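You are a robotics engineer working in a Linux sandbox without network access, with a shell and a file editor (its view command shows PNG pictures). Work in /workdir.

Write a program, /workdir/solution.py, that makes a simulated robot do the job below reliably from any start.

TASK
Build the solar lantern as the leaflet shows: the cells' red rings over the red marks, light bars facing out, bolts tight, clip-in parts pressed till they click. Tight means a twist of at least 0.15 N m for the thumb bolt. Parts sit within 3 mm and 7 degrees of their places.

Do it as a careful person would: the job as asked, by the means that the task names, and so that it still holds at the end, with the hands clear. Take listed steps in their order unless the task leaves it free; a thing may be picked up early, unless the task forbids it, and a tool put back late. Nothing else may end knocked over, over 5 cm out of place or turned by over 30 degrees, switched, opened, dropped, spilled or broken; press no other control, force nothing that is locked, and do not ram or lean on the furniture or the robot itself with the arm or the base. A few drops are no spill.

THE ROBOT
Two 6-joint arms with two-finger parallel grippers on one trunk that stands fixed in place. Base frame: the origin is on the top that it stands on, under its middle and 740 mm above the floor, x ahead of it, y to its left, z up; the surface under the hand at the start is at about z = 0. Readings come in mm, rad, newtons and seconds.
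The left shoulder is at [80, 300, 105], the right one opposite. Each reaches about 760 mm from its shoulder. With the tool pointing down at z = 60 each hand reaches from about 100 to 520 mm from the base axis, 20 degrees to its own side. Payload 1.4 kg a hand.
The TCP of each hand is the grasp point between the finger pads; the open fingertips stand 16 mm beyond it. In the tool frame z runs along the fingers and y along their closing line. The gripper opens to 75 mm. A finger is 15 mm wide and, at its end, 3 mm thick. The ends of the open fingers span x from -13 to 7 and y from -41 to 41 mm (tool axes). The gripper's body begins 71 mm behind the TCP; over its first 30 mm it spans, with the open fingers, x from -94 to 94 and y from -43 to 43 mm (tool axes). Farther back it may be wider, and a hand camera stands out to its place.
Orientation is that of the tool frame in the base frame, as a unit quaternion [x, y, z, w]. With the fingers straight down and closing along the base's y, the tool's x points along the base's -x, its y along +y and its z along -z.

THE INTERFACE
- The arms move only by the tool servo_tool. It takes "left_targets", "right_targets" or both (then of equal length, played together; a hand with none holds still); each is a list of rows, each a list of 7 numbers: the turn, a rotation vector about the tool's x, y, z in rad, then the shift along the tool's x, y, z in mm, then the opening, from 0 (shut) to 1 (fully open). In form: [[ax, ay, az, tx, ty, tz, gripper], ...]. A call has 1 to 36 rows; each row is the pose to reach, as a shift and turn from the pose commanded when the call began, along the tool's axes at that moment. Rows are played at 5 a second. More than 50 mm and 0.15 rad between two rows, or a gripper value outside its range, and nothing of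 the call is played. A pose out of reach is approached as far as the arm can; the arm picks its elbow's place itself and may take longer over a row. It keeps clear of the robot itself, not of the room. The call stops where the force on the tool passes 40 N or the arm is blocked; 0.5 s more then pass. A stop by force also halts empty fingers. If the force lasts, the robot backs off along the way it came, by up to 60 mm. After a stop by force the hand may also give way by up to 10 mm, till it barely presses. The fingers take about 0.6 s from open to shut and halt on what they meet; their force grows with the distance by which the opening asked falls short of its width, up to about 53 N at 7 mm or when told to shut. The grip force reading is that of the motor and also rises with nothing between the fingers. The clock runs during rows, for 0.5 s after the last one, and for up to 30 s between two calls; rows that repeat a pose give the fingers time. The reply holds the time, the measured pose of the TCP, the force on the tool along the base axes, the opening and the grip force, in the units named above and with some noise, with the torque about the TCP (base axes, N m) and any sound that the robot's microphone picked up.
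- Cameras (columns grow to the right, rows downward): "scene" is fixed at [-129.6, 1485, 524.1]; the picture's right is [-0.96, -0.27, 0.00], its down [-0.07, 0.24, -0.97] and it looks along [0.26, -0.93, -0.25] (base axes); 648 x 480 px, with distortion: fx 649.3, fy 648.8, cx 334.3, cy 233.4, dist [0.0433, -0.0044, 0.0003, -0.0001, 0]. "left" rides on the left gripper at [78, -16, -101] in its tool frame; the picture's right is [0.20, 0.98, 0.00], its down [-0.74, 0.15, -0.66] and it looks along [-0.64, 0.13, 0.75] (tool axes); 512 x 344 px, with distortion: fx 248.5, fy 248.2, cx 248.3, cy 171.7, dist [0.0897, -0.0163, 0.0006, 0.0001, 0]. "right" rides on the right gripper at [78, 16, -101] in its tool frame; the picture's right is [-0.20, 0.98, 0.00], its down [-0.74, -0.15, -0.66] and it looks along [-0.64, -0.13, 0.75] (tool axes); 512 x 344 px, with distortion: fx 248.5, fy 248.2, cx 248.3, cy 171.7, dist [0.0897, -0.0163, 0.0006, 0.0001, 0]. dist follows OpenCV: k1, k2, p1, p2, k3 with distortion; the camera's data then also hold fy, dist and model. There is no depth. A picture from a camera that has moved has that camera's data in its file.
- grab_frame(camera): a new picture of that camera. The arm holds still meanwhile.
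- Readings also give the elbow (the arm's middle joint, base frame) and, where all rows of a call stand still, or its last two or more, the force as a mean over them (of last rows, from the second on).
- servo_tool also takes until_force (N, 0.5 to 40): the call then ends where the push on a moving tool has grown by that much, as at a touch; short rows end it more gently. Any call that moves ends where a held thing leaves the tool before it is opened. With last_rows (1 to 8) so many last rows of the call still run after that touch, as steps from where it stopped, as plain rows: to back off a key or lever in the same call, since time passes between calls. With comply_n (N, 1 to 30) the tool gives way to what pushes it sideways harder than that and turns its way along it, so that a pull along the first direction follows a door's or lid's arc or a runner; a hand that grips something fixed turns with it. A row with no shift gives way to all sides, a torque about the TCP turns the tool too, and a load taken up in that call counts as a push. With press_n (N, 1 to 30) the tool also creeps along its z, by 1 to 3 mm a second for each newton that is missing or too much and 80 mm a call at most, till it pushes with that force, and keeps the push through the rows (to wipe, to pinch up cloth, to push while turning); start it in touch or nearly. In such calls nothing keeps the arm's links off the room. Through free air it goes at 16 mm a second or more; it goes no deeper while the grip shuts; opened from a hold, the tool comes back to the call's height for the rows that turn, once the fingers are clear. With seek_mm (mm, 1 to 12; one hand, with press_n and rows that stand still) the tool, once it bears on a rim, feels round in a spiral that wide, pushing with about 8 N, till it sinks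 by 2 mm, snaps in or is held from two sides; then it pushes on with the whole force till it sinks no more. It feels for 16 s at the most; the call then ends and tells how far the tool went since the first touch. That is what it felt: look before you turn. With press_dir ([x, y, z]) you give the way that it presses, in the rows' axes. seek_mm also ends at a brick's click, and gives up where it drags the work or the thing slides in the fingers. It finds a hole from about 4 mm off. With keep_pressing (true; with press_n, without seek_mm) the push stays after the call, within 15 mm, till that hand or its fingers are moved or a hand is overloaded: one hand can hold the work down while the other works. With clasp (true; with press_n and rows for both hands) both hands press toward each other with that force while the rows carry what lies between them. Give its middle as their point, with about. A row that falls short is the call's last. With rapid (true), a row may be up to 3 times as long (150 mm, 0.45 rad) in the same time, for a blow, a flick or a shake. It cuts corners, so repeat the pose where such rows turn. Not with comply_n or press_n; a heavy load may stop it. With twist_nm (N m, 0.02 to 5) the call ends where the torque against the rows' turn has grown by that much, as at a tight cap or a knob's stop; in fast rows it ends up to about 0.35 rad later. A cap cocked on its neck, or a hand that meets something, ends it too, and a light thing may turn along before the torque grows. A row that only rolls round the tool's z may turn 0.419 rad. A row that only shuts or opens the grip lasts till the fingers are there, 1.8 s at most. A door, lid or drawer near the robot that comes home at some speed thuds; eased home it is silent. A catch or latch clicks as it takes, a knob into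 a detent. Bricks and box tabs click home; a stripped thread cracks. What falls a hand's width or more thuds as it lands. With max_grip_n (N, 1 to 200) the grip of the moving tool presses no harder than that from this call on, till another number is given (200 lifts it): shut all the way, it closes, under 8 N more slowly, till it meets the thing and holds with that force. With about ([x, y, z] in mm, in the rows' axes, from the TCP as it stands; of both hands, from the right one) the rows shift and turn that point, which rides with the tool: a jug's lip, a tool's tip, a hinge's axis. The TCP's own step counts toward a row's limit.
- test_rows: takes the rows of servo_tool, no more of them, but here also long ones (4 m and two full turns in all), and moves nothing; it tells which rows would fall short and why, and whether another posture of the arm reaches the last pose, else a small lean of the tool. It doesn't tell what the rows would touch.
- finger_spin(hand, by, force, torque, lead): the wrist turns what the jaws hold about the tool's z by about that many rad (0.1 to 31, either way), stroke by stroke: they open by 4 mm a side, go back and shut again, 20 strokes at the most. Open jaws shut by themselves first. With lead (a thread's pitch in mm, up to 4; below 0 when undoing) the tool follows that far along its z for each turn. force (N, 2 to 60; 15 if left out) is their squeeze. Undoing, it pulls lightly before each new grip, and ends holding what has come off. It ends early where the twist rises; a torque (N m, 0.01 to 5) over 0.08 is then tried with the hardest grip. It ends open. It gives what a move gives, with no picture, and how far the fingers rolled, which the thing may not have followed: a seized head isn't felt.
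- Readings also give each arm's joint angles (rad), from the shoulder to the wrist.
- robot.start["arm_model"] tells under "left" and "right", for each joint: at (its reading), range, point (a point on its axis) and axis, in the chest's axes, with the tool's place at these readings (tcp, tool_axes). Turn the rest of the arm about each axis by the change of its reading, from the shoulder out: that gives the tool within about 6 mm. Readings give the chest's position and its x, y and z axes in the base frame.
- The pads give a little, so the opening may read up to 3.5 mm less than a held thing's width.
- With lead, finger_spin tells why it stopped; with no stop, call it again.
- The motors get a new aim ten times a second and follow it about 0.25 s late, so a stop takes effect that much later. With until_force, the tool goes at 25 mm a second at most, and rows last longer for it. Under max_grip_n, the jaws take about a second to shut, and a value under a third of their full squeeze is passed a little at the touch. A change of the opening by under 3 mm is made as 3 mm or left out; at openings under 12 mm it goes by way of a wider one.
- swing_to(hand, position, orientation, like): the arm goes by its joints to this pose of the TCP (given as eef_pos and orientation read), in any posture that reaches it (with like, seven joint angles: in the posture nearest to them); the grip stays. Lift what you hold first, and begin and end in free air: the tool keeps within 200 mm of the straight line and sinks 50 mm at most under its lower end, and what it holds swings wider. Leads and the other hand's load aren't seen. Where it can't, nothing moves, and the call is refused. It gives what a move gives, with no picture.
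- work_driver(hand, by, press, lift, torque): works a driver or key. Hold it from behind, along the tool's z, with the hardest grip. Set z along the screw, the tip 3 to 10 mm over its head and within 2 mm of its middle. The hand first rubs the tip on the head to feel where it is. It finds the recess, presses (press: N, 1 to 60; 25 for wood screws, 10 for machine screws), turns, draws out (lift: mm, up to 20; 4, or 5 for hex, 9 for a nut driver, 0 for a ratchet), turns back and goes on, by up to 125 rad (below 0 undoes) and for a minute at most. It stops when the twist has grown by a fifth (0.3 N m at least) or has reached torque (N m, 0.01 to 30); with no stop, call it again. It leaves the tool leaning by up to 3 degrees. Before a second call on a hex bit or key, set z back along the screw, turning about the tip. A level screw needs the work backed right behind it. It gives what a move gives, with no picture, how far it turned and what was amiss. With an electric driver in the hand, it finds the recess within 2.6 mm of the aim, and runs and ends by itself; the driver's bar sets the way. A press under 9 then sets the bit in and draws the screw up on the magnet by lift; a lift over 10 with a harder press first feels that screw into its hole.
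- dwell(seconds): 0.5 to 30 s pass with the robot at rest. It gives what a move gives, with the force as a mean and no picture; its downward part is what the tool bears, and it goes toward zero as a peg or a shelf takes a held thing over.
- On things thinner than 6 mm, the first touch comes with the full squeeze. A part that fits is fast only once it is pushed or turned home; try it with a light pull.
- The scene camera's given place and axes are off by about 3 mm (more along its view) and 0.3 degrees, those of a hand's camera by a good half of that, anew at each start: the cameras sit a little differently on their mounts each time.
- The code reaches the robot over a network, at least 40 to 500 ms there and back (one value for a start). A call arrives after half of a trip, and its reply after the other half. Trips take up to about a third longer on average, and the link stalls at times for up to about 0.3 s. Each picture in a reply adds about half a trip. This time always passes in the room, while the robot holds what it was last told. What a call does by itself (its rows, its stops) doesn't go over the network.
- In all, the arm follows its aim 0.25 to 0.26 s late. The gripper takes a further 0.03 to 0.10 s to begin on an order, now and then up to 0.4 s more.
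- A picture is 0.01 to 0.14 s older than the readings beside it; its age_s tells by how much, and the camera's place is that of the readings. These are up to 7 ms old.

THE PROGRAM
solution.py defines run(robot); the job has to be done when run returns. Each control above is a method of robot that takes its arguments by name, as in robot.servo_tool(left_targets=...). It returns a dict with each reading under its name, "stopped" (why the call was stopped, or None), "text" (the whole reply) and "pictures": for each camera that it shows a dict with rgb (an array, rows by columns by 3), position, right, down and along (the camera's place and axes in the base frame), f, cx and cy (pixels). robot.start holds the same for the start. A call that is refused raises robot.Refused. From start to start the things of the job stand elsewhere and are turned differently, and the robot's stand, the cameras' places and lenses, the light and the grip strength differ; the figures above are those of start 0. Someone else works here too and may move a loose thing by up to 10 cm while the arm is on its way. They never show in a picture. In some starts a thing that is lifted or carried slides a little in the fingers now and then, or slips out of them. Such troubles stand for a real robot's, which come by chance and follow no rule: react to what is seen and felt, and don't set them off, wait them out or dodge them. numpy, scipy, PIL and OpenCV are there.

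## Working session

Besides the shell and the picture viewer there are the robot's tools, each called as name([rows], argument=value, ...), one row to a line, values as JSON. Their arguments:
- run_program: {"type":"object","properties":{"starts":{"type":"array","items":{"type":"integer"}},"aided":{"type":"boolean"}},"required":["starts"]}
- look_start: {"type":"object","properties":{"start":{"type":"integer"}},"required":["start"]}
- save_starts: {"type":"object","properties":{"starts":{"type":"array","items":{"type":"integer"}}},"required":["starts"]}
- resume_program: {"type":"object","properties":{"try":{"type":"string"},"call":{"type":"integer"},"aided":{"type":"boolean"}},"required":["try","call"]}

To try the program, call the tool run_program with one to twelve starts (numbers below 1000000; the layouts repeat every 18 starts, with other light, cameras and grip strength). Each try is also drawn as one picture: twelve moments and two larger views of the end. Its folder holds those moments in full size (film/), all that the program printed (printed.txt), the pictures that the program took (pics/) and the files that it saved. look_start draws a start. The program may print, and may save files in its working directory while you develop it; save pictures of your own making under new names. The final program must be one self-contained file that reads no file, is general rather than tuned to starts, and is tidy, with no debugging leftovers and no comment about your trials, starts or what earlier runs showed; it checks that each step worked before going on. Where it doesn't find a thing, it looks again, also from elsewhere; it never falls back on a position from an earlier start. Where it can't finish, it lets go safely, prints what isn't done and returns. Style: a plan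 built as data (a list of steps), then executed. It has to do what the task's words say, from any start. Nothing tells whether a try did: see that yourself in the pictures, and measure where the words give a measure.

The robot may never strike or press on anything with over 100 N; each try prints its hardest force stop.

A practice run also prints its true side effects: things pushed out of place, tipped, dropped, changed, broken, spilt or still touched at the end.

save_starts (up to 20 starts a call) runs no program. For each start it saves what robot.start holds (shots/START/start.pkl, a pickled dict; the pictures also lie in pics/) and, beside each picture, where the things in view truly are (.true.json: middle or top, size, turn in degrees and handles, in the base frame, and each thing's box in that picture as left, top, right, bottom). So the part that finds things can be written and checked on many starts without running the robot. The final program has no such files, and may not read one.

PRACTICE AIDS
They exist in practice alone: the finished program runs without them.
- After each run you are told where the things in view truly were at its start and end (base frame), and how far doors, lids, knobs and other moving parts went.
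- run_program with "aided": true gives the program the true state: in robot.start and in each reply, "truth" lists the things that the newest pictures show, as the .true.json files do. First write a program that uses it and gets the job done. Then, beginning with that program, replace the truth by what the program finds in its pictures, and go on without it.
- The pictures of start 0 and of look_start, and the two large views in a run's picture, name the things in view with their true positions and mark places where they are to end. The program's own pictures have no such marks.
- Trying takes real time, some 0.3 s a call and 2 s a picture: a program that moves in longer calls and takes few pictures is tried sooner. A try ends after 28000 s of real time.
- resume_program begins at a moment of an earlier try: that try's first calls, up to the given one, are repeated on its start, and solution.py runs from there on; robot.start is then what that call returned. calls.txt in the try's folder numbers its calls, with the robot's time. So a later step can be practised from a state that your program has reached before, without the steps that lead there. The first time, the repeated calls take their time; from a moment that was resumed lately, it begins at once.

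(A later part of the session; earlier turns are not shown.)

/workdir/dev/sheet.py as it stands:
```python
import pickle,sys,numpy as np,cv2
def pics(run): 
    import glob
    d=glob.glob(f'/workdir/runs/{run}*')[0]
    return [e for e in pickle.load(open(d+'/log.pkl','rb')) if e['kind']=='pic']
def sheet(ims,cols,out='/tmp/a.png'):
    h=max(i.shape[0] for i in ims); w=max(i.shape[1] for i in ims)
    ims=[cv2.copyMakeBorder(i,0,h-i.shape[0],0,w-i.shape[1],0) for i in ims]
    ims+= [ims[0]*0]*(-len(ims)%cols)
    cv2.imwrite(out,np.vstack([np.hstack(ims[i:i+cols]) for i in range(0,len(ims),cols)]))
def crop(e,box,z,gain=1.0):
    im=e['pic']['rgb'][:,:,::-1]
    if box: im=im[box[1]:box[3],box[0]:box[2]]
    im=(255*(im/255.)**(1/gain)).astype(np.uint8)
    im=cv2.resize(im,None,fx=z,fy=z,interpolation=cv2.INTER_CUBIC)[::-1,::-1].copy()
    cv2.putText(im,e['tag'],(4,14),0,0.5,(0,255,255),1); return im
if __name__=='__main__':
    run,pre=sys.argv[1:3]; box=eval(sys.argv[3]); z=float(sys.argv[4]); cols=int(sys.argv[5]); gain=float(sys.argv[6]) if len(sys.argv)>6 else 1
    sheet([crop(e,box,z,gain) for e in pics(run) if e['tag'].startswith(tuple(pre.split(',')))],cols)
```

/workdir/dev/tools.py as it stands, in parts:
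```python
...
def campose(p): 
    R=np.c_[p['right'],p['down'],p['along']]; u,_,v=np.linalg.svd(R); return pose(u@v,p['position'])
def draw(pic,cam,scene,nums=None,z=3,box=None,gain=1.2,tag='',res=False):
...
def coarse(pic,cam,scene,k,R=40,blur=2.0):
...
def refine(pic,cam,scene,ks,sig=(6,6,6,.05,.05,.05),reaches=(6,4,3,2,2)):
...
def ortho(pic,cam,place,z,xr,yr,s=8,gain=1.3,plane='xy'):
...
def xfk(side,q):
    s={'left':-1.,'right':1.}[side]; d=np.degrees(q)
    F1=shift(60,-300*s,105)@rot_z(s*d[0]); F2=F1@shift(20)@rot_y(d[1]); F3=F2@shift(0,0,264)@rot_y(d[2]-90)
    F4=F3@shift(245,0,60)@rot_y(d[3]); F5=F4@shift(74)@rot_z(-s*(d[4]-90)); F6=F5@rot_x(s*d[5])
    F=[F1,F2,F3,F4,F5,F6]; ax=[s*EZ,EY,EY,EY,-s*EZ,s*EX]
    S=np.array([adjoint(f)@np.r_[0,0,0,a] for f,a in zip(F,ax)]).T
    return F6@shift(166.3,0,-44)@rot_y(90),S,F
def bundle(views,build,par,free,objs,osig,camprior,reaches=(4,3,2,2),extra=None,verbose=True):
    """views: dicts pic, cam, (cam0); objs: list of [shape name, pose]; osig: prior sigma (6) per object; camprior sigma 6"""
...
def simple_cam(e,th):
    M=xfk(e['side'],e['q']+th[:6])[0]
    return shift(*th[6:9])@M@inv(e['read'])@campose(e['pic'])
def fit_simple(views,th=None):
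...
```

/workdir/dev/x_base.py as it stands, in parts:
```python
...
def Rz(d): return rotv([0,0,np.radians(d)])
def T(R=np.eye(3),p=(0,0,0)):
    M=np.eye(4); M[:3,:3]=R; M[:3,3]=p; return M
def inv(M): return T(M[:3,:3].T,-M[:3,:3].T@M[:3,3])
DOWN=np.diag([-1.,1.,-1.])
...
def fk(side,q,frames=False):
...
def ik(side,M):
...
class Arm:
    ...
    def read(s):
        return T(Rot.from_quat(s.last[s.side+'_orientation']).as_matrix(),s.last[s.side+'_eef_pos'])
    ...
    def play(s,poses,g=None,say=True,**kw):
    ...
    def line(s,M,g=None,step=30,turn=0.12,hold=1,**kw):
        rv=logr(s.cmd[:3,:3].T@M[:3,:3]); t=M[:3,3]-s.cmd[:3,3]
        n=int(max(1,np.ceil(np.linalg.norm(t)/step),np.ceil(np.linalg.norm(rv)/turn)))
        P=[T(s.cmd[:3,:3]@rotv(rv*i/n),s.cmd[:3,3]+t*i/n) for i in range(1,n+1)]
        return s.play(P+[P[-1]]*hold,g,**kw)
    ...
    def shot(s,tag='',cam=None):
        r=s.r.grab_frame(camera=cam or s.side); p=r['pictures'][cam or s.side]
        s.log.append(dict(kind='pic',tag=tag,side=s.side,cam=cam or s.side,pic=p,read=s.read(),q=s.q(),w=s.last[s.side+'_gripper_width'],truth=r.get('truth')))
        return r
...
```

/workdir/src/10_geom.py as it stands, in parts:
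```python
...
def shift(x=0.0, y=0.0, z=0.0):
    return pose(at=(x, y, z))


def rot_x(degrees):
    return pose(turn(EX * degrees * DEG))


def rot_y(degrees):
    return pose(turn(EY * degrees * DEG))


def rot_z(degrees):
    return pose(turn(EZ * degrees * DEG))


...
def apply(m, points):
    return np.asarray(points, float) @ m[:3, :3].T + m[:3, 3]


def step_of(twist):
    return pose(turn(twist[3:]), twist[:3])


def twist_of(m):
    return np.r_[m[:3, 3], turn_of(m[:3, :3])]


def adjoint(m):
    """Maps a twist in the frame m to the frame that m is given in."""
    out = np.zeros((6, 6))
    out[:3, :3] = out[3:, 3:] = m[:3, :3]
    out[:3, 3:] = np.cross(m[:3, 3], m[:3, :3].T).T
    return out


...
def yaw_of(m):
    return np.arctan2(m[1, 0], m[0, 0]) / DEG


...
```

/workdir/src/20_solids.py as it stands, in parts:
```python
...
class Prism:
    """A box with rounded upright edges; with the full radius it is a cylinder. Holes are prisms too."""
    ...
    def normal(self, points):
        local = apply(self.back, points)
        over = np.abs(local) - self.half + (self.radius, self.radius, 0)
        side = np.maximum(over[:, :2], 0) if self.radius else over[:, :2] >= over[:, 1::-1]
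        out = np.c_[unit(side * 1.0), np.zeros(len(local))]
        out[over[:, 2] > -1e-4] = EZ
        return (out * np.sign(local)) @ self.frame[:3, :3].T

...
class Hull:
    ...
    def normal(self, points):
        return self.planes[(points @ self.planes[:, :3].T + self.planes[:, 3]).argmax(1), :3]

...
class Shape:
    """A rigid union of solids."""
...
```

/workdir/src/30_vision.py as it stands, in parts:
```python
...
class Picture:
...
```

View /tmp/a.png

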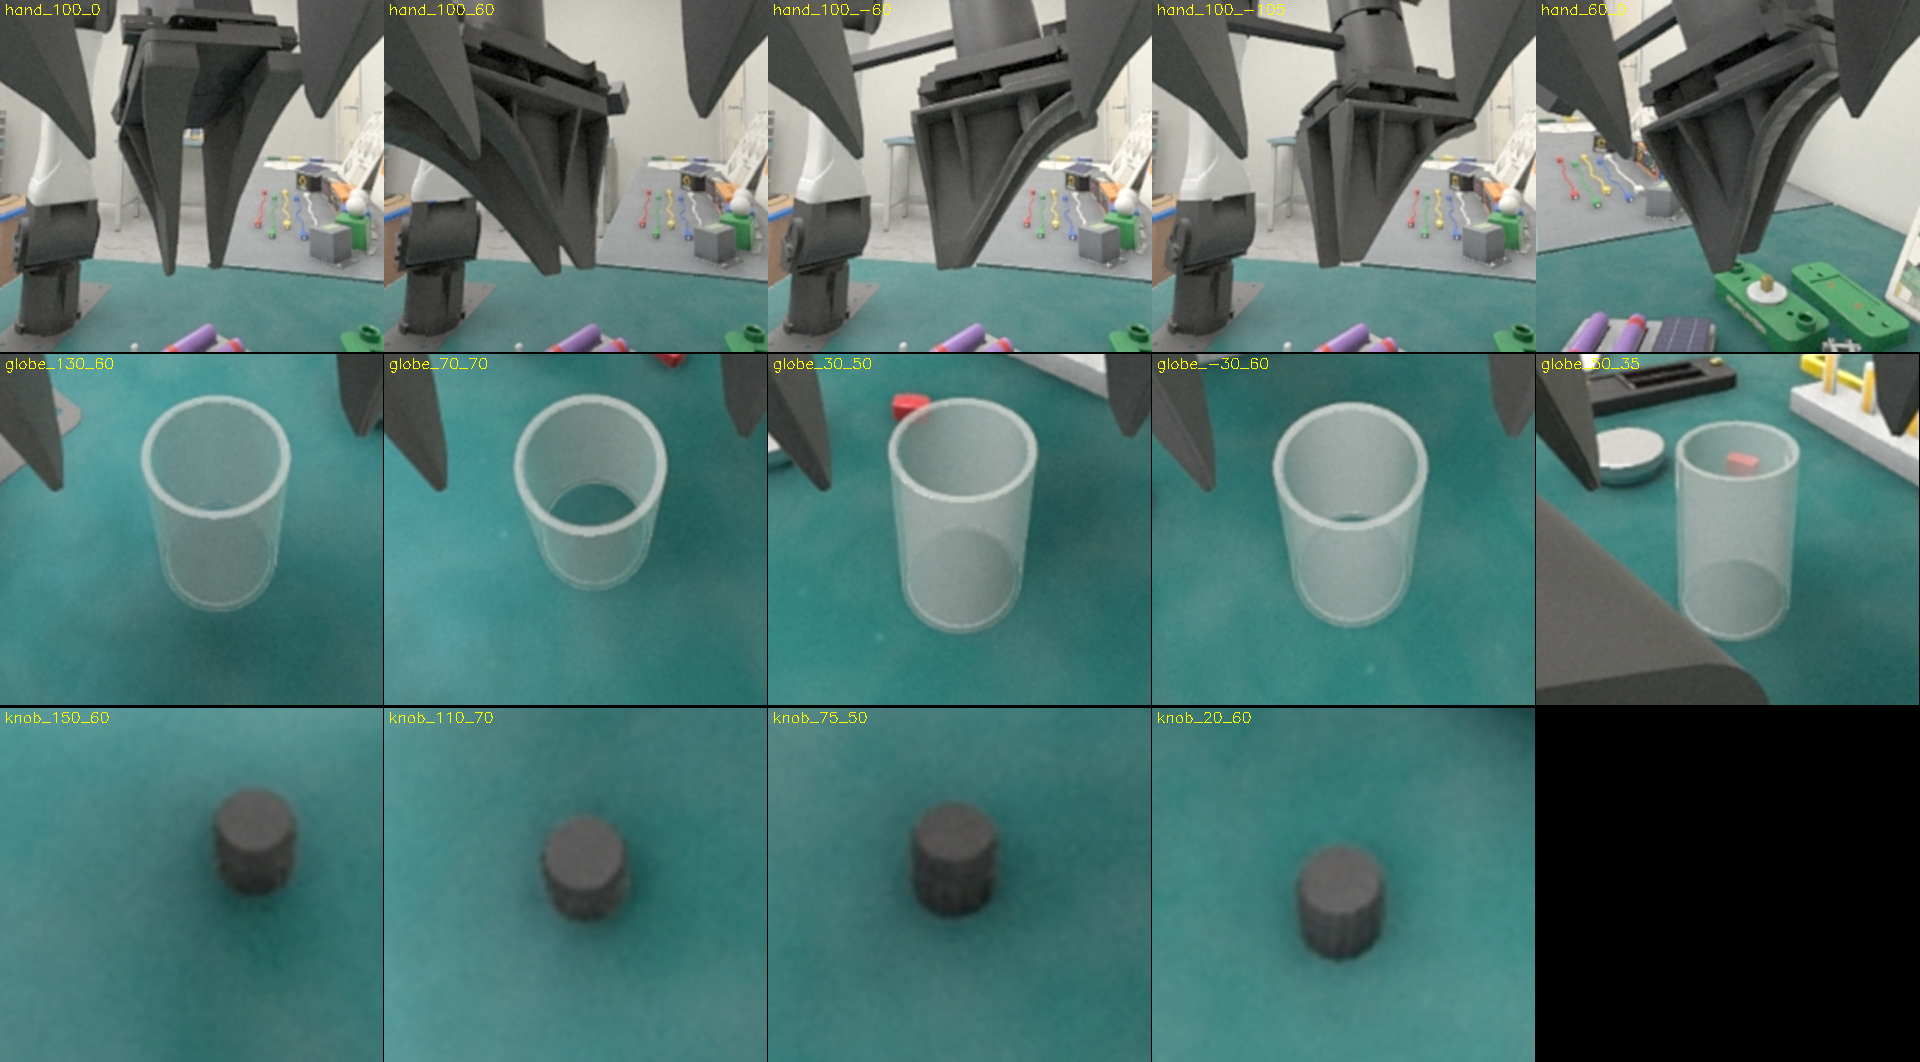

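```bash
cd /workdir; cat >> dev/m1.py <<'E'
PAR2=dict(tL=190,tW=128,tH=14,tr=4,tcx=-53,tcy=-45,tcy2=-9,tcl=67,tcw=19,thx=43,thy=38,thd=7.5,tsx=70,tsy=-31,
 cell_l=65,cell_d=18,ring0=17.5,ring1=27.5, bT=1.6,pot=12,potz=9,shaft=6, panL=66,panW=44,panT=3,
 kL=170,kW=40,kH=25,qL=200,qW=50,qH=45,qx=0,barw=12,bart=3,strip=7,stripz=49,pil=14,pili=6.5,head=22,headh=14,shank=5,
 hL=96,hT=12,hH=36,hB=10,hleg=10,hpin=7,hpz=8,hr=6, sH=8,sl=13,sw=5.5, discz=9,discp=42,gi=43,go=49,kd=16,
 ci=10.5,ct=17,cs=12.6,cw2=15.6,cd=12.5,co=14.5,cg=7,cfl=2)
build1=build
def build(p):
    S=build1(p); p=type('P',(),p)
    S['tray']=Shape(Prism('tray',p.tL,p.tW,0,p.tH,p.tr,holes=[Prism('dark',p.tcl,p.tcw,7,20,x=p.tcx,y=y,light=3) for y in(p.tcy,p.tcy2)]+[rod('dark',p.thd,3,20,x=p.thx+s*42,y=p.thy,light=3) for s in(-1,1)]+[Prism('dark',6,13.5,3,20,x=p.tsx,y=p.tsy,light=3)]))
    X=rot_y(90)
    S['cell']=Shape(rod('purple',p.cell_d,-p.cell_l/2,p.cell_l/2,frame=X),rod('red',p.cell_d+.1,p.ring0,p.ring1,frame=X))
    S['board']=Shape(Prism('blue',22,40,0,p.bT),Prism('steel',p.pot,p.pot,p.bT,p.potz,light=1.15),rod('steel',p.shaft,p.potz,34),*[Prism('black',7,7,p.bT,p.bT+1.2,x=-4*s,y=13*s) for s in(-1,1)])
    S['panel']=Shape(Prism('navy',p.panL,p.panW,0,p.panT))
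    S['brack']=Shape(Prism('grey',p.kL,p.kW,0,p.kH,3))
    S['prack']=Shape(Prism('grey',p.qL,p.qW,0,p.qH,3))
    S['bar']=Shape(Prism('steel',p.barw,p.bart,0,52),Prism('amber',p.strip,.2,3,p.stripz,y=-p.bart/2))
    S['pillar']=Shape(rod('yellow',p.pil,0,88,holes=[rod('yellow',p.pili,-1,90,light=.3)]))
    S['bolt']=Shape(rod('black',p.head,140-p.headh,140),rod('steel',p.shank,0,140-p.headh,light=.8))
    U=rot_x(90)
    S['handle']=Shape(Prism('yellow',p.hL,p.hH+20,-p.hT/2,p.hT/2,p.hr,y=p.hH/2-10,frame=U,holes=[Prism('yellow',p.hL-2*p.hleg,p.hH-p.hB+20,-20,20,2,y=(p.hH-p.hB)/2-10,frame=U),Prism('yellow',120,30,-30,0)]),*[rod('yellow',p.hpin,-p.hpz,0,x=s*42) for s in(-1,1)])
    S['stopper']=Shape(Prism('red',12,20,14-p.sH,14),Prism('red',p.sw,p.sl,0,14-p.sH))
    S['disc']=Shape(rod('steel',49,p.discz,17),rod('steel',p.discp,0,p.discz))
    S['globe']=Shape(rod('glass',p.go,0,74,holes=[rod('glass',p.gi,-1,75)]))
    S['knob']=Shape(rod('black',p.kd,0,15))
    sl=[rot_z(90*k) for k in range(4)]
    S['core']=Shape(Prism('steel',p.ct,p.ct,0,38,holes=[Prism('dark',p.ci,p.ci,-1,39,light=3)]),*[Prism('steel',p.cw2,p.co-p.ct/2,0,38,y=(p.co+p.ct/2)/2,frame=f,holes=[Prism('steel',p.cs,p.cd-p.ct/2+.01,p.cfl,39,y=(p.cd+p.ct/2)/2,frame=f,light=.7),Prism('steel',p.cg,6,p.cfl,39,y=p.cd+2,frame=f,light=.7)]) for f in sl])
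    return S
E
cat > /tmp/t5.py <<'E'
exec(open('/workdir/dev/tools.py').read()); exec(open('/workdir/dev/m1.py').read())
par,th,objs,V=pickle.load(open('/tmp/b2.pkl','rb')); par={**PAR2,**par}; S=build(par)
E=pics('004')+pics('005')+pics('006')
TR=shift(207,176)@rot_z(-122)@shift(-24,31)
objs+=[['tray',TR],['cell',TR@shift(-53,-45,16)],['cell',TR@shift(-53,-9,16)@rot_z(180)],['board',TR@shift(24,-31,20)],['panel',TR@shift(-55,41,20)]]
scene=[(S[n],p) for n,p in objs]
L=[];R=[]
for e in E:
    t=e['tag']
    if e['side']=='left' and t.startswith(('foot','deck','roof','tray','hyst','panel','board','core')):
        pic=Picture(e['pic']); L.append(dict(pic=pic,cam=simple_cam(e,th),e=e))
    if e['side']=='right' and t.startswith('foot'):
        pic=Picture(e['pic']); c,s=coarse(pic,campose(e['pic']),scene,2,40); c,H,med,fr=refine(pic,c,scene,[2]); print(t,round(s,2),round(fr,2))
        R.append(dict(pic=pic,cam=c,e=e,H=H))
thr=fit_simple(R)
sg=[.3,.3,.01,1e-4,1e-4,.005]; sg2=[3,3,2,1e-3,1e-3,.02]
obs=bundle(L,build,par,'tL tW tH tr tcx tcy tcy2 tcl tcw thx thy thd tsx tsy ring0 ring1 cell_l cell_d bT pot potz shaft panL panW panT'.split(),objs,[sg]*3+[[2,2,.01,1e-4,1e-4,.01]]+[sg2]*4,[2,2,2,.01,.01,.01],(6,4,3,2))
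for n,p in objs[3:]: print(n,twist_of(inv(objs[3][1])@p)[:3],p[:3,3],yaw_of(p))
pickle.dump((par,th,thr,objs,L,R),open('/tmp/b3.pkl','wb'))
ims=[]
for e in E:
    if e['tag'] in('bars_20_60','rack_10_40'): ims.append(draw(Picture(e['pic']),simple_cam(e,thr),[(S['brack'],shift(367,-164)@rot_z(-95)),(S['prack'],shift(462,-234)@rot_z(-83))],None,630))
    if e['tag']=='handle_60_65': ims.append(ortho(Picture(e['pic']),simple_cam(e,thr),np.eye(4),12,(380,480),(-100,20),4))
sheet(ims,4)
E
time python3 /tmp/t5.py
```

```text
foot_140_60 0.52 0.79
foot_100_70 0.44 0.81
foot_55_60 0.55 0.81
foot_10_70 0.4 0.75
foot_-40_60 0.41 0.75
foot_55_40 0.6 0.68
foot_90_45 0.62 0.72
foot_20_45 0.52 0.67
dq [-0.27  0.87 -0.49  1.27  1.06 -1.95] t [0.1  1.09 0.73]
{'foot': (0.55, 0.52), 'tray': (0.16, 0.8), 'board': (0.38, 0.66), 'panel': (0.18, 0.76), 'deck': (0.26, 0.71), 'roof': (0.15, 0.79), 'cell': (0.31, 0.7)}
tL=192.94~0.08, tW=128.67~0.05, tH=12.70~0.05, tr=4.22~0.11, tcx=-52.27~0.08, tcy=-44.43~0.10, tcy2=-8.20~0.14, tcl=67.77~0.14, tcw=18.72~0.16, thx=44.32~0.04, thy=38.51~0.04, thd=7.82~0.04, tsx=72.46~0.06, tsy=-31.84~0.06, ring0=18.22~0.03, ring1=26.98~0.03, cell_l=64.86~0.04, cell_d=19.16~0.03, bT=2.40~0.05, pot=13.11~0.03, potz=10.19~0.06, shaft=5.89~0.03, panL=66.11~0.04, panW=44.02~0.04, panT=3.83~0.06
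tray [0. 0. 0.] [246.12 180.22   0.  ] -121.64302196731667
cell [-52.36 -45.12  16.87] [235.17 248.47  16.87] -121.64582200585805
cell [-52.3   -8.77  16.85] [266.09 229.34  16.86] 58.61821998093096
board [ 24.08 -31.86  20.67] [206.36 176.43  20.68] -120.04781554376135
panel [-52.3   38.43  21.93] [306.27 204.58  21.94] -121.62917007800215
real	0m19.065s
user	0m18.406s
sys	0m0.852s
```

View /tmp/a.png

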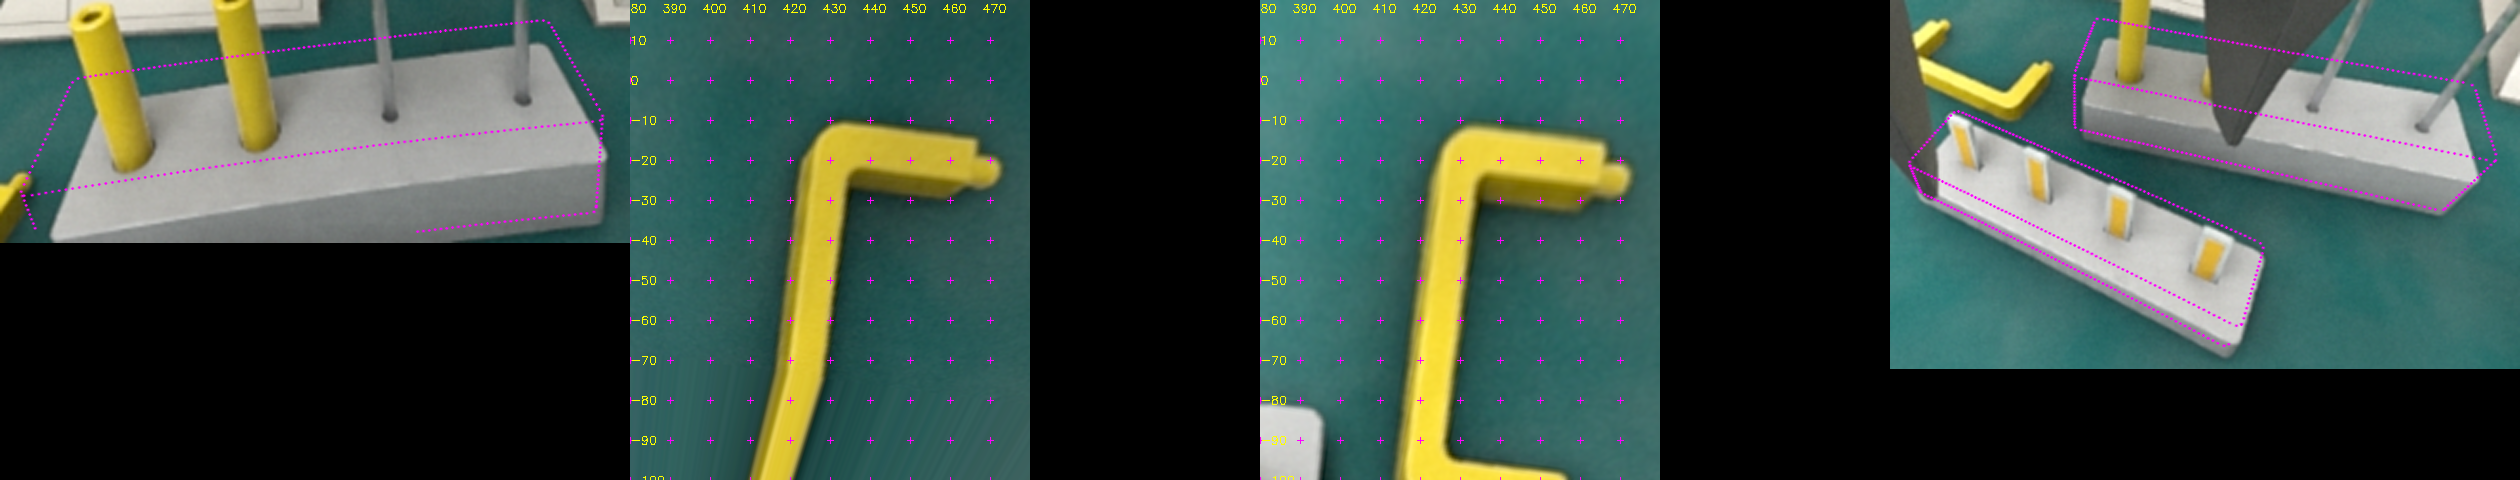

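```bash
cd /workdir; cat > /tmp/t6.py <<'E'
exec(open('/workdir/dev/tools.py').read()); exec(open('/workdir/dev/m1.py').read())
par,th,thr,objs,L,R=pickle.load(open('/tmp/b3.pkl','rb')); par.update(kH=20,qH=32,hH=41,hB=9,hT=14); S=build(par)
sg=[.3,.3,.01,1e-4,1e-4,.005]; sg2=[3,3,2,1e-3,1e-3,.02]; sg3=[2,2,.01,1e-4,1e-4,.02]
osig=[sg]*3+[sg3]+[sg2]*4
BR=shift(367,-164)@rot_z(-95.3); PR=shift(462,-233)@rot_z(-82.5)
new=[['brack',BR,sg3],['prack',PR,sg3]]+[['bar',BR@shift(x,0,3),[.5,.5,.01,.01,.01,.02]] for x in(-63,-21,21,63)]+[['pillar',shift(*p,10),[.4,.4,.01,.005,.005,.001]] for p in((452,-160),(459,-208))]
new+=[['bolt',shift(*p,4),[2,2,.01,.02,.02,.001]] for p in((465.5,-257),(472,-307))]
new+=[['handle',shift(461,-63,7)@rot_z(-96)@rot_x(90),[3,1,3,1e-3,.05,1e-3]],['stopper',shift(264,-134,6)@rot_z(24)@rot_y(-90)@shift(0,0,-7),[.01,1,1,.1,1e-3,1e-3]],['disc',shift(206,-87),sg],['globe',shift(196,-213),sg],['knob',shift(149,37),sg],['core',shift(410,117)@rot_z(-119),sg]]
objs+=[n[:2] for n in new]; osig+=[n[2] for n in new]
scene=[(S[n],p) for n,p in objs]
for e in pics('005')+pics('006'):
    if e['side']=='right' and not e['tag'].startswith(('foot','hand_','over')):
        R.append(dict(pic=Picture(e['pic']),cam=simple_cam(e,thr),e=e))
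for v in L+R: v.pop('cam0',None)
fr='kL kW kH qL qW qH barw bart strip stripz pil pili head headh shank hL hT hH hB hleg hpin hpz hr sH sl sw discz discp gi go kd'.split()
bundle(R,build,par,fr,objs,osig,[2,2,2,.01,.01,.01],(8,6,4,3))
thr=fit_simple(R,thr)
for v in R: v['cam0']=simple_cam(v['e'],thr)
bundle(R,build,par,fr,objs,osig,[1,1,1,.005,.005,.005],(4,3,2))
bundle(L,build,par,'ci ct cs cw2 cd co cg fH cx cl cy cw cz bx bl bw bz mx ml dH dz sz so si'.split(),objs,osig,[2,2,2,.01,.01,.01],(3,2,2))
for n,p in objs[8:]: print(n,p[:3,3],round(yaw_of(p),1),end='; ')
pickle.dump((par,th,thr,objs,osig,L,R),open('/tmp/b4.pkl','wb'))
S=build(par); scene=[(S[n],p) for n,p in objs]; names=[n for n,p in objs]; ims=[]
V={v['e']['tag']:v for v in L+R}
for t,n in [('handle_60_65','handle'),('stop_110_60','stopper'),('disc_10_40','disc'),('bars_10_40','bar'),('rack_10_40','bolt'),('core_-70_65','core'),('core_20_60','core'),('globe_30_50','globe'),('board_-30_45','board'),('tray_-30_45','cell')]:
    ims.append(draw(V[t]['pic'],V[t]['cam'],scene,[names.index(n)],380,tag=t))
sheet(ims,5)
E
time python3 /tmp/t6.py
```

```text
{'foot': (0.52, 0.54), 'stopper': (0.4, 0.68), 'disc': (0.19, 0.89), 'knob': (0.47, 0.6), 'core': (0.75, 0.42), 'board': (9.0, 0.3), 'brack': (0.25, 0.85), 'bar': (0.36, 0.59), 'handle': (0.11, 0.88), 'tray': (0.43, 0.57), 'cell': (0.23, 0.7), 'panel': (0.13, 0.72), 'prack': (0.17, 0.93), 'pillar': (0.53, 0.54), 'bolt': (1.17, 0.42), 'globe': (0.16, 0.87)}
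kL=170.36~0.06, kW=44.05~0.04, kH=17.60~0.04, qL=192.53~0.11, qW=56.13~0.07, qH=31.57~0.06, barw=12.10~0.04, bart=3.08~0.03, strip=7.21~0.02, stripz=48.34~0.03, pil=13.98~0.03, pili=6.05~0.06, head=21.09~0.06, headh=12.25~0.07, shank=4.87~0.09, hL=94.28~0.06, hT=12.29~0.06, hH=39.85~1.73, hB=9.49~0.17, hleg=11.39~0.11, hpin=7.01~0.07, hpz=7.55~1.73, hr=8.19~0.10, sH=8.26~0.04, sl=12.80~0.06, sw=5.78~0.11, discz=9.14~0.08, discp=35.03~0.24, gi=43.47~0.06, go=49.41~0.04, kd=15.21~0.06
dq [ 0.02  0.08  0.45  0.75  0.87 -1.76] t [3.04 0.86 0.76]
{'foot': (0.52, 0.54), 'stopper': (0.39, 0.68), 'disc': (0.18, 0.89), 'knob': (0.48, 0.58), 'core': (0.75, 0.42), 'board': (9.0, 0.31), 'brack': (0.24, 0.85), 'bar': (0.36, 0.59), 'handle': (0.11, 0.88), 'tray': (0.46, 0.55), 'cell': (0.35, 0.59), 'panel': (0.13, 0.72), 'prack': (0.16, 0.93), 'pillar': (0.51, 0.54), 'bolt': (1.23, 0.42), 'globe': (0.16, 0.88)}
kL=170.42~0.06, kW=44.07~0.04, kH=17.55~0.04, qL=192.66~0.11, qW=56.14~0.06, qH=31.55~0.06, barw=12.10~0.04, bart=3.08~0.03, strip=7.22~0.02, stripz=48.33~0.03, pil=13.98~0.03, pili=6.04~0.06, head=21.16~0.06, headh=12.18~0.07, shank=4.84~0.09, hL=94.36~0.06, hT=12.28~0.06, hH=39.83~1.73, hB=9.49~0.17, hleg=11.39~0.11, hpin=7.08~0.07, hpz=7.55~1.73, hr=8.19~0.10, sH=8.25~0.04, sl=12.78~0.06, sw=5.71~0.11, discz=9.09~0.08, discp=34.50~0.33, gi=43.45~0.06, go=49.41~0.04, kd=15.22~0.06
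{'foot': (0.41, 0.57), 'brack': (0.35, 0.69), 'bar': (0.34, 0.63), 'handle': (0.2, 0.69), 'stopper': (0.3, 0.78), 'disc': (0.19, 0.84), 'knob': (0.43, 0.64), 'globe': (9.0, 0.22), 'core': (0.23, 0.74), 'tray': (0.18, 0.78), 'board': (0.38, 0.66), 'panel': (0.19, 0.75), 'deck': (0.27, 0.71), 'roof': (0.18, 0.78), 'cell': (0.53, 0.54)}
ci=10.33~0.05, ct=18.26~0.02, cs=15.10~0.05, cw2=18.41~0.02, cd=13.02~0.05, co=14.79~0.01, cg=8.65~0.07, fH=14.80~0.04, cx=-10.20~0.02, cl=67.64~0.03, cy=11.12~0.02, cw=19.09~0.08, cz=5.80~0.04, bx=38.07~0.05, bl=23.71~0.11, bw=41.82~0.15, bz=12.41~0.09, mx=14.44~0.05, ml=13.52~0.09, dH=20.44~0.03, dz=24.66~0.03, sz=28.04~0.03, so=19.00~0.02, si=14.58~0.04
brack [ 366.73 -164.92    0.02] -95.4; prack [ 462.5  -235.42    0.01] -82.5; bar [ 373.04 -101.51    3.  ] -93.7; bar [ 369.08 -143.3     2.99] -93.4; bar [ 364.82 -185.14    2.99] -94.0; bar [ 361.51 -227.63    3.01] -94.9; pillar [ 453.47 -160.65   10.01] -0.0; pillar [ 459.25 -208.66   10.  ] 0.0; bolt [ 465.98 -259.65    4.  ] -0.0; bolt [ 473.36 -312.06    4.04] -0.0; handle [461.65 -61.08   7.18] -97.3; stopper [ 270.1  -131.29    6.  ] 170.0; disc [205.   -86.54  -0.01] -0.0; globe [ 195.6  -213.55    0.02] 0.0; knob [147.76  37.17   0.01] 0.0; core [410.86 116.88   0.05] -118.8; 
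real	0m49.655s
user	0m49.003s
sys	0m1.074s
```

View /tmp/a.png

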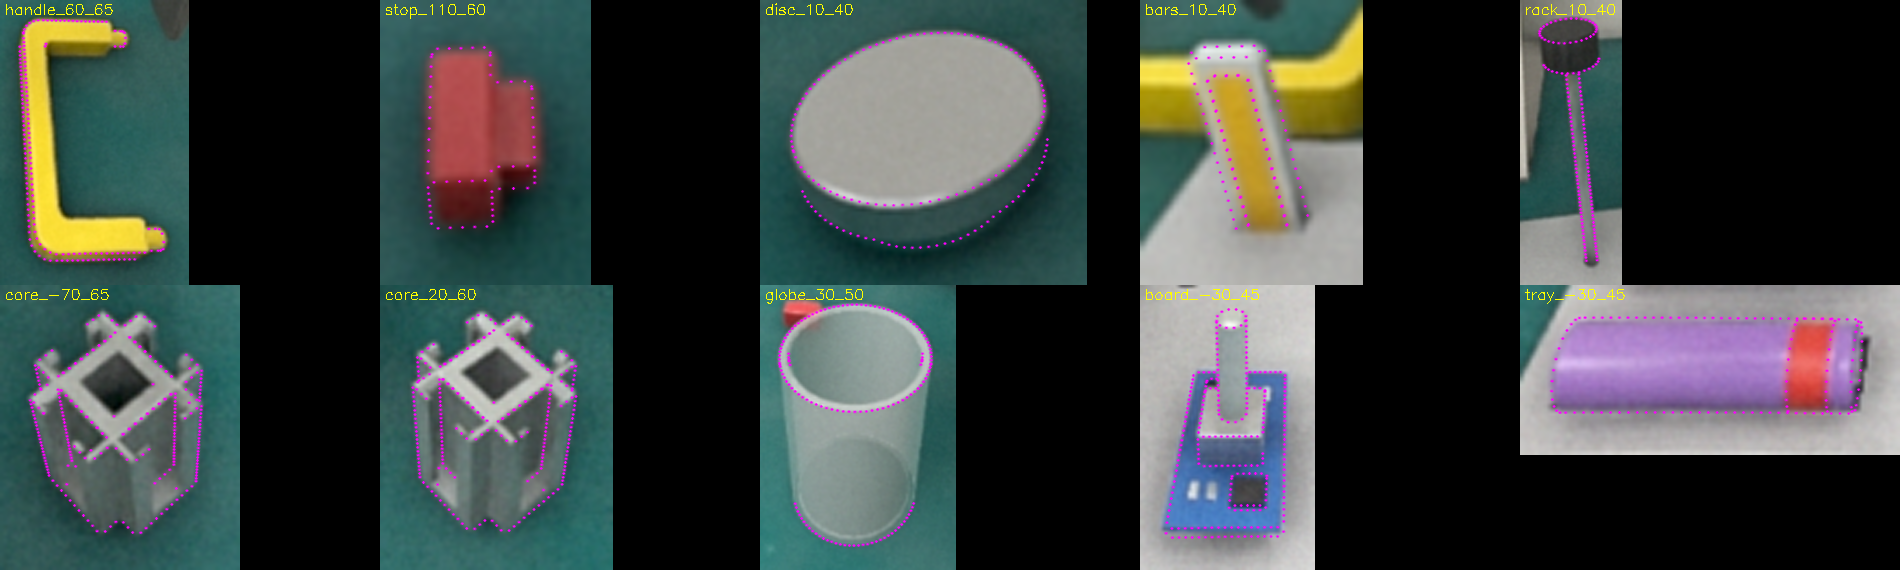

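```bash
cd /workdir; cat > /tmp/t7.py <<'E'
exec(open('/workdir/dev/tools.py').read()); exec(open('/workdir/dev/m1.py').read())
par,th,thr,objs,osig,L,R=pickle.load(open('/tmp/b4.pkl','rb'))
for v in L: v['cam0']=v['cam'].copy()
bundle(L,build,par,[],objs,osig,[20,20,20,.2,.2,.2],(3,2),verbose=False)
for v in R: v['cam0']=v['cam'].copy()
bundle(R,build,par,[],objs,osig,[20,20,20,.2,.2,.2],(3,2),verbose=False)
pickle.dump((par,th,thr,objs,osig,L,R),open('/tmp/b5.pkl','wb'))
Hy=[v for v in L if v['e']['tag'].startswith('hyst')]
ref=Hy[0]
for v in Hy:
    e=v['e']; Tt=v['cam']@inv(campose(e['pic']))@e['read']; M,S,F=xfk('left',e['q'])
    d=twist_of(inv(e['read'])@Tt); dq=np.linalg.solve(S,adjoint(M)@d)
    print(e['tag'].ljust(10),(e['q']-ref['e']['q'])/DEG,'dq',dq/DEG,'tool',d[:3],d[3:]/DEG)
E
python3 /tmp/t7.py; cat > /tmp/t8.py <<'E'
exec(open('/workdir/dev/tools.py').read())
par,th,thr,objs,osig,L,R=pickle.load(open('/tmp/b5.pkl','rb'))
MASS=[(1,1.4,(0,0,130)),(2,1.0,(120,0,55)),(3,.45,(50,0,20)),(4,.4,(10,0,0)),(5,.7,(60,0,0))]
def torque(side,q):
    M,S,F=xfk(side,q); t=np.zeros(6)
    for k,m,c in MASS:
        p=apply(F[k],c); w=np.r_[0,0,-9.81*m,np.cross(p,[0,0,-9.81*m])]; t[:k+1]+=(S.T@w)[:k+1]/1000
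    return t
def model(e,p):
    t=e.setdefault('tau',torque(e['side'],e['q']))
    M=xfk(e['side'],e['q']+p['dq']+p['c']*t)[0]
    base=shift(60,300*(1 if e['side']=='left' else -1),0)
    return base@step_of(p['base'])@inv(base)@M@step_of(p['tool'])@inv(e['read'])@campose(e['pic'])
SIG=dict(dq=[.05]*6,c=[1e-9,.005,.005,.05,.05,.05],base=[10,10,10,.02,.02,1e-9],tool=[10,10,10,.02,.02,.02])
for name,V in(('L',L),('R',R)):
  V=[v for v in V if np.linalg.eigvalsh(v['H'])[0]>3 and not v['e']['tag'].startswith('hyst')]
  for use in (['dq'],['dq','c'],['dq','tool'],['dq','base'],['dq','c','tool'],['dq','c','base'],['dq','c','tool','base']):
    def unpack(x):
        p={k:np.zeros(6) for k in SIG}
        for i,k in enumerate(use): p[k]=x[6*i:6*i+6]*SIG[k]
        return p
    def f(x):
        p=unpack(x); r=[x]
        for v in V:
            W=np.linalg.inv(np.linalg.inv(v['H'])+np.diag([.4,.4,.4,.002,.002,.002])**2)
            r.append(np.linalg.cholesky(W).T@twist_of(inv(v['cam'])@model(v['e'],p)))
        return np.concatenate(r)
    s=least_squares(f,np.zeros(6*len(use)),loss='soft_l1'); p=unpack(s.x)
    res=np.array([twist_of(inv(model(v['e'],p)@inv(campose(v['e']['pic']))@v['e']['read'])@v['cam']@inv(campose(v['e']['pic']))@v['e']['read']) for v in V])
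    print(name,len(V),use,round(s.cost),'rms',res[:,:3].std(0),res[:,3:].std(0)/DEG)
    print('      ',*[(k,p[k]/DEG if k in('dq','c') else np.r_[p[k][:3],p[k][3:]/DEG]) for k in use])
E
python3 /tmp/t8.py | sed 's/array//g'
```

```text
hyst_0_1   [0. 0. 0. 0. 0. 0.] dq [ 0.33 -3.59  4.12 -4.48 -0.8  -1.06] tool [-2.79 -2.75 -1.5 ] [-0.57 -3.99  1.4 ]
hyst_0_-1  [-0.92 -0.29  0.52 -0.4  -0.29 -0.29] dq [ 0.02 -3.64  4.14 -4.5  -0.74 -1.07] tool [-2.05 -0.86 -1.72] [-0.67 -4.02  1.11]
hyst_1_1   [-0.69  0.11  0.52 -0.46 -0.29 -0.29] dq [ 0.06 -3.57  4.09 -4.48 -0.75 -1.03] tool [-2.28 -1.12 -1.52] [-0.65 -3.98  1.12]
hyst_1_-1  [-0.63 -1.26  0.4  -0.17 -0.29 -0.29] dq [-0.03 -3.6   3.99 -4.4  -0.85 -1.15] tool [-2.25 -0.73 -2.01] [-0.57 -4.06  1.14]
hyst_2_1   [-0.69 -0.97  0.8  -0.17 -0.4  -0.29] dq [ 0.1  -3.67  4.16 -4.53 -0.75 -1.09] tool [-2.2  -1.28 -1.58] [-0.68 -4.05  1.21]
hyst_2_-1  [-0.63 -0.97  0.4  -0.46 -0.4  -0.29] dq [ 0.07 -3.54  3.97 -4.41 -0.82 -1.12] tool [-2.6  -1.18 -1.84] [-0.59 -4.03  1.21]
hyst_3_1   [-0.69 -0.97  0.52 -0.29 -0.4  -0.4 ] dq [ 0.11 -3.62  4.   -4.4  -0.82 -1.1 ] tool [-2.5  -1.45 -2.11] [-0.61 -4.06  1.24]
hyst_3_-1  [-0.69 -0.97  0.57 -0.86 -0.4  -0.4 ] dq [ 0.01 -3.57  4.04 -4.5  -0.88 -1.13] tool [-2.58 -0.99 -1.76] [-0.56 -4.09  1.16]
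hyst_4_1   [-0.69 -0.97  0.57 -0.46 -0.23 -0.52] dq [ 0.09 -3.6   4.04 -4.44 -0.77 -1.08] tool [-2.4  -1.25 -1.88] [-0.66 -4.02  1.18]
hyst_4_-1  [-0.69 -0.97  0.57 -0.46 -1.03 -0.4 ] dq [ 0.09 -3.62  4.02 -4.4  -0.89 -1.11] tool [-2.48 -1.59 -2.  ] [-0.53 -4.06  1.27]
hyst_5_1   [-0.63 -0.97  0.57 -0.4  -0.8  -0.11] dq [ 0.09 -3.65  4.13 -4.5  -0.85 -1.08] tool [-2.34 -1.54 -1.69] [-0.56 -4.07  1.22]
hyst_5_-1  [-0.69 -0.97  0.57 -0.46 -0.69 -0.8 ] dq [ 0.11 -3.63  4.1  -4.48 -0.84 -1.12] tool [-2.46 -1.57 -1.75] [-0.61 -4.05  1.28]
L 49 ['dq'] 1243 rms [3.5  3.88 5.35] [0.26 0.25 0.19]
       ('dq', ([ 0.72, -2.85,  2.78, -3.55, -0.68, -0.57]))
L 49 ['dq', 'c'] 1144 rms [3.46 3.61 3.52] [0.42 0.35 0.2 ]
       ('dq', ([ 0.66, -3.74, 10.73, -3.77, -0.7 , -0.61])) ('c', ([ 0.  ,  0.12, -1.52,  2.16,  2.71,  0.  ]))
L 49 ['dq', 'tool'] 1141 rms [3.94 3.98 4.64] [0.25 0.24 0.19]
       ('dq', ([ 0.63, -2.45,  4.64, -5.79, -0.82, -0.61])) ('tool', ([ -1.01,  -1.29, -10.56,  -0.23,  -0.07,   0.11]))
L 49 ['dq', 'base'] 222 rms [0.81 0.78 0.59] [0.15 0.19 0.17]
       ('dq', ([-0.16,  0.8 ,  0.07, -4.09, -1.35, -1.41])) ('base', ([-14.86,   2.97,   4.56,   0.32,  -0.7 ,   0.  ]))
L 49 ['dq', 'c', 'tool'] 1065 rms [3.53 3.65 3.57] [0.36 0.3  0.19]
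       ('dq', ([ 0.59, -3.13, 12.38, -5.15, -0.84, -0.63])) ('c', ([ 0.  ,  0.08, -1.61,  1.79,  2.63,  0.  ])) ('tool', ([-0.65, -1.23, -6.99, -0.24, -0.09,  0.11]))
L 49 ['dq', 'c', 'base'] 207 rms [0.75 0.77 0.51] [0.16 0.18 0.18]
       ('dq', ([-0.18,  0.47, -1.13, -3.73, -1.42, -1.42])) ('c', ([-0.  ,  0.03,  0.18,  0.13,  1.18, -0.  ])) ('base', ([-14.16,   2.81,   2.81,   0.34,  -0.77,   0.  ]))
L 49 ['dq', 'c', 'tool', 'base'] 186 rms [0.76 0.76 0.5 ] [0.15 0.17 0.18]
       ('dq', ([-0.17,  0.61, -0.8 , -3.77, -1.49, -1.24])) ('c', ([-0.  ,  0.02,  0.12,  0.17,  1.47,  0.  ])) ('tool', ([ 0.28,  0.35, -0.24, -0.15, -0.09,  0.18])) ('base', ([-14.09,   2.85,   3.12,   0.34,  -0.76,  -0.  ]))
R 50 ['dq'] 362 rms [1.25 1.24 1.07] [0.23 0.23 0.17]
       ('dq', ([-0.23,  0.5 , -0.19,  0.87,  0.8 , -1.99]))
R 50 ['dq', 'c'] 357 rms [1.26 1.15 1.06] [0.22 0.23 0.17]
       ('dq', ([-0.23,  0.46, -1.55,  0.9 ,  0.79, -1.99])) ('c', ([-0.  ,  0.01,  0.25, -0.05, -0.48,  0.  ]))
R 50 ['dq', 'tool'] 324 rms [1.17 1.19 1.05] [0.23 0.24 0.17]
       ('dq', ([-0.12,  0.44, -0.02,  0.71,  0.85, -1.62])) ('tool', ([ 0.02, -1.27, -0.43, -0.05,  0.14, -0.22]))
R 50 ['dq', 'base'] 248 rms [0.85 0.75 0.51] [0.18 0.21 0.17]
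       ('dq', ([-0.04,  0.32,  0.38,  0.81,  0.46, -1.77])) ('base', ([ 4.28, -0.27,  0.2 , -0.12, -0.48,  0.  ]))
R 50 ['dq', 'c', 'tool'] 315 rms [1.2  1.07 1.03] [0.22 0.23 0.17]
       ('dq', ([-0.12,  0.34, -1.95,  0.88,  0.85, -1.61])) ('c', ([ 0.  ,  0.01,  0.34, -0.12, -1.03, -0.  ])) ('tool', ([-0.07, -1.29,  0.11, -0.06,  0.15, -0.22]))
R 50 ['dq', 'c', 'base'] 225 rms [0.83 0.74 0.51] [0.15 0.17 0.17]
       ('dq', ([ 0.01, -0.1 ,  0.03,  0.88,  0.44, -1.73])) ('c', ([0.  , 0.04, 0.07, 0.35, 0.51, 0.  ])) ('base', ([ 5.15, -0.05, -0.59, -0.09, -0.52, -0.  ]))
R 50 ['dq', 'c', 'tool', 'base'] 182 rms [0.78 0.69 0.49] [0.15 0.17 0.17]
       ('dq', ([ 0.09, -0.19, -0.32,  1.07,  0.47, -1.39])) ('c', ([-0.  ,  0.05,  0.1 ,  0.46,  0.87,  0.  ])) ('tool', ([ 0.  , -1.28,  2.41, -0.02,  0.03, -0.19])) ('base', ([ 5.  , -0.03,  0.68, -0.07, -0.55,  0.  ]))
```

```bash
cd /workdir
cat dev/x_base.py > solution.py; cat >> solution.py <<'E'
def run(robot):
    log=[]; rng=np.random.default_rng(0)
    L=Arm(robot,'left',log)
    def rec(tag):
        log[-1].update(tag=tag,raw={k:v for k,v in L.last.items() if k not in('pictures','truth')})
    try:
        M=T(Rz(-20)@DOWN,[330,150,100]); L.line(M,0.0,say=False); q0=ik('left',M); rec('s')
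        for k in list(range(1,11))+list(range(9,-11,-1))+list(range(-9,1)):
            L.play([fk('left',q0+np.radians(0.2*k))],say=False); rec('ramp')
        for i in range(4):
            L.play([L.cmd]*10,say=False); rec('wait')
        for i in range(16):
            L.line(fk('left',q0+np.radians(rng.normal(0,[1,1,5,10][i%4],6)).clip(-.12,.12)),say=False,hold=i//8*3); rec('rand')
        M=T(Rz(10)@DOWN,[345,255,40]); L.line(T(Rz(10)@DOWN,[345,255,100]),say=False); L.line(M,say=False); rec('p'); L.shot('free')
        for z in list(range(26,-16,-3))+list(range(-10,30,4)):
            L.line(T(M[:3,:3],[345,255,z]),say=False); rec('press')
            if L.last['stopped']: print(L.last['text']); break
            if z in(26,14,5,-4,-13): L.shot(f'press{z}')
        L.line(M,say=False); rec('p')
        L.line(T(M[:3,:3],[345,255,0]),step=3,until_force=5); rec('until'); print(L.last['text'])
        L.play([L.cmd]*3,say=False); rec('after')
        L.play([L.cmd]*10,press_n=15); rec('pressn'); print(L.last['text'])
        L.play([L.cmd]*3,say=False); rec('after')
        L.line(M); rec('p')
    finally:
        pickle.dump(log,open('log.pkl','wb'))
E
```

```text
(no output)
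```

run_program(starts=[0], aided=true)

```text
start 0: the program ran to its end; ended at 116 s after 101 calls; force stops 0; side effects: none; picture: runs/007_start0/film.png
truly, at the start (base frame, mm): lantern foot middle [282.0, 14.0, 10.0], turned 174.0 degrees; dimmer board middle [207.0, 176.0, 37.0], turned -122.0 degrees; lantern deck middle [415.0, 238.0, 20.0], turned -84.0 degrees; lamp core middle [410.0, 117.0, 19.0], turned -119.0 degrees; light bar middle [373.0, -101.0, 29.0], turned -95.0 degrees; light bar middle [369.0, -143.0, 29.0], turned -95.0 degrees; light bar middle [365.0, -185.0, 29.0], turned -95.0 degrees; light bar middle [361.0, -227.0, 29.0], turned -95.0 degrees; mirror disc middle [206.0, -87.0, 9.0], turned -91.0 degrees; lantern pillar middle [452.0, -160.0, 54.0], turned -83.0 degrees; lantern pillar middle [459.0, -208.0, 54.0], turned -83.0 degrees; lantern roof middle [501.0, 213.0, 8.0], turned -92.0 degrees; lantern cell middle [235.0, 248.0, 16.0], turned -122.0 degrees; lantern cell middle [265.0, 229.0, 16.0], turned 58.0 degrees; port stopper middle [264.0, -134.0, 6.0], turned 24.0 degrees; thumb bolt middle [466.0, -258.0, 74.0], turned -82.0 degrees
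truly, at the end (base frame, mm): lantern foot middle [282.0, 14.0, 10.0], turned 174.0 degrees; dimmer board middle [207.0, 176.0, 37.0], turned -122.0 degrees; lantern deck middle [415.0, 238.0, 20.0], turned -84.0 degrees; lamp core middle [410.0, 117.0, 19.0], turned -119.0 degrees; light bar middle [373.0, -101.0, 29.0], turned -95.0 degrees; light bar middle [369.0, -143.0, 29.0], turned -95.0 degrees; light bar middle [365.0, -185.0, 29.0], turned -95.0 degrees; light bar middle [361.0, -227.0, 29.0], turned -95.0 degrees; mirror disc middle [206.0, -87.0, 9.0], turned -91.0 degrees; lantern pillar middle [452.0, -160.0, 54.0], turned -83.0 degrees; lantern pillar middle [459.0, -208.0, 54.0], turned -83.0 degrees; lantern roof middle [501.0, 213.0, 8.0], turned -92.0 degrees; lantern cell middle [235.0, 248.0, 16.0], turned -122.0 degrees; lantern cell middle [265.0, 229.0, 16.0], turned 58.0 degrees; port stopper middle [264.0, -134.0, 6.0], turned 24.0 degrees; thumb bolt middle [466.0, -258.0, 74.0], turned -82.0 degrees
left cmd [345. 255.   0.] err [-0.2  0.3 16.1] rot [ 0.13 -0.22 -0.02] F [0.2, -0.2, -0.2] w 0.0 stopped in row 13 (left hand): the force on the tool changed by as much as was asked; the commanded pose now lies on the row's line, as far along as the tool got ["stopped in row 13 (left hand): the force on the tool changed by as much as was asked; the commanded pose now lies on the row's line, as far along as the tool got"]
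time: 109.4
left_eef_pos: [344.8, 255.3, 16.1]
left_orientation: [-0.087, 0.996, 0.001, 0.002]
left_contact_force: [0.2, -0.2, -0.2]
left_torque: [0.02, 0.0, -0.01]
left_gripper_width: 0.0
left_grip_force: 40.7
left_joint angles: [0.113, 0.3, 0.0, 1.92, 0.918, 1.573, 0.288]
left_elbow: [157.9, 289.1, 357.0]
right_eef_pos: [397.8, -295.5, 124.3]
right_orientation: [0.001, 1.0, 0.003, -0.006]
right_contact_force: [0.7, 0.7, -0.6]
right_torque: [0.0, -0.01, 0.02]
right_gripper_width: 75.0
right_grip_force: 0.0
right_joint angles: [0.007, 0.445, 0.0, 1.285, 1.424, 1.564, 0.009]
right_elbow: [192.9, -299.0, 342.9]
left joints allow a turn about the tool's z of: [2.443, -1.745]
chest position: [-0.0, -0.0, 104.9]
chest axes: [[1.0, 0.0, 0.0], [0.0, 1.0, 0.0], [0.0, 0.0, 1.0]]
stopped in row 13 (left hand): the force on the tool changed by as much as was asked; the commanded pose now lies on the row's line, as far along as the tool got
left cmd [344.8 255.3  16.1] err [ 0.8 -0.1 -0.6] rot [-0.21 -0.25 -0.  ] F [2.0, 0.4, 15.3] w 0.0 None []
time: 113.5
left_eef_pos: [345.6, 255.2, 15.5]
left_orientation: [-0.087, 0.996, -0.001, 0.004]
left_contact_force: [2.0, 0.4, 15.3]
left_mean force: [2.1, 0.04, 12.63]
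left_torque: [0.03, 0.02, 0.02]
left_gripper_width: 0.0
left_grip_force: 40.7
left_joint angles: [0.113, 0.3, 0.0, 1.923, 0.909, 1.573, 0.288]
left_elbow: [157.0, 289.0, 357.1]
right_eef_pos: [397.8, -295.5, 124.3]
right_orientation: [0.001, 1.0, 0.003, -0.006]
right_contact_force: [0.4, 0.5, 0.1]
right_mean force: [0.06, -0.05, -0.05]
right_torque: [-0.02, 0.01, -0.01]
right_gripper_width: 75.0
right_grip_force: 0.0
right_joint angles: [0.007, 0.445, 0.0, 1.285, 1.424, 1.564, 0.009]
right_elbow: [192.9, -299.0, 342.9]
left joints allow a turn about the tool's z of: [2.443, -1.745]
chest position: [-0.0, -0.0, 104.9]
chest axes: [[1.0, 0.0, 0.0002], [0.0, 1.0, 0.0001], [-0.0002, -0.0001, 1.0]]
left cmd [345. 255.  40.] err [ -3.1   0.5 -23.2] rot [ 0.08  0.35 -0.02] F [-1.7, -0.7, 0.1] w 0.0 None []
```

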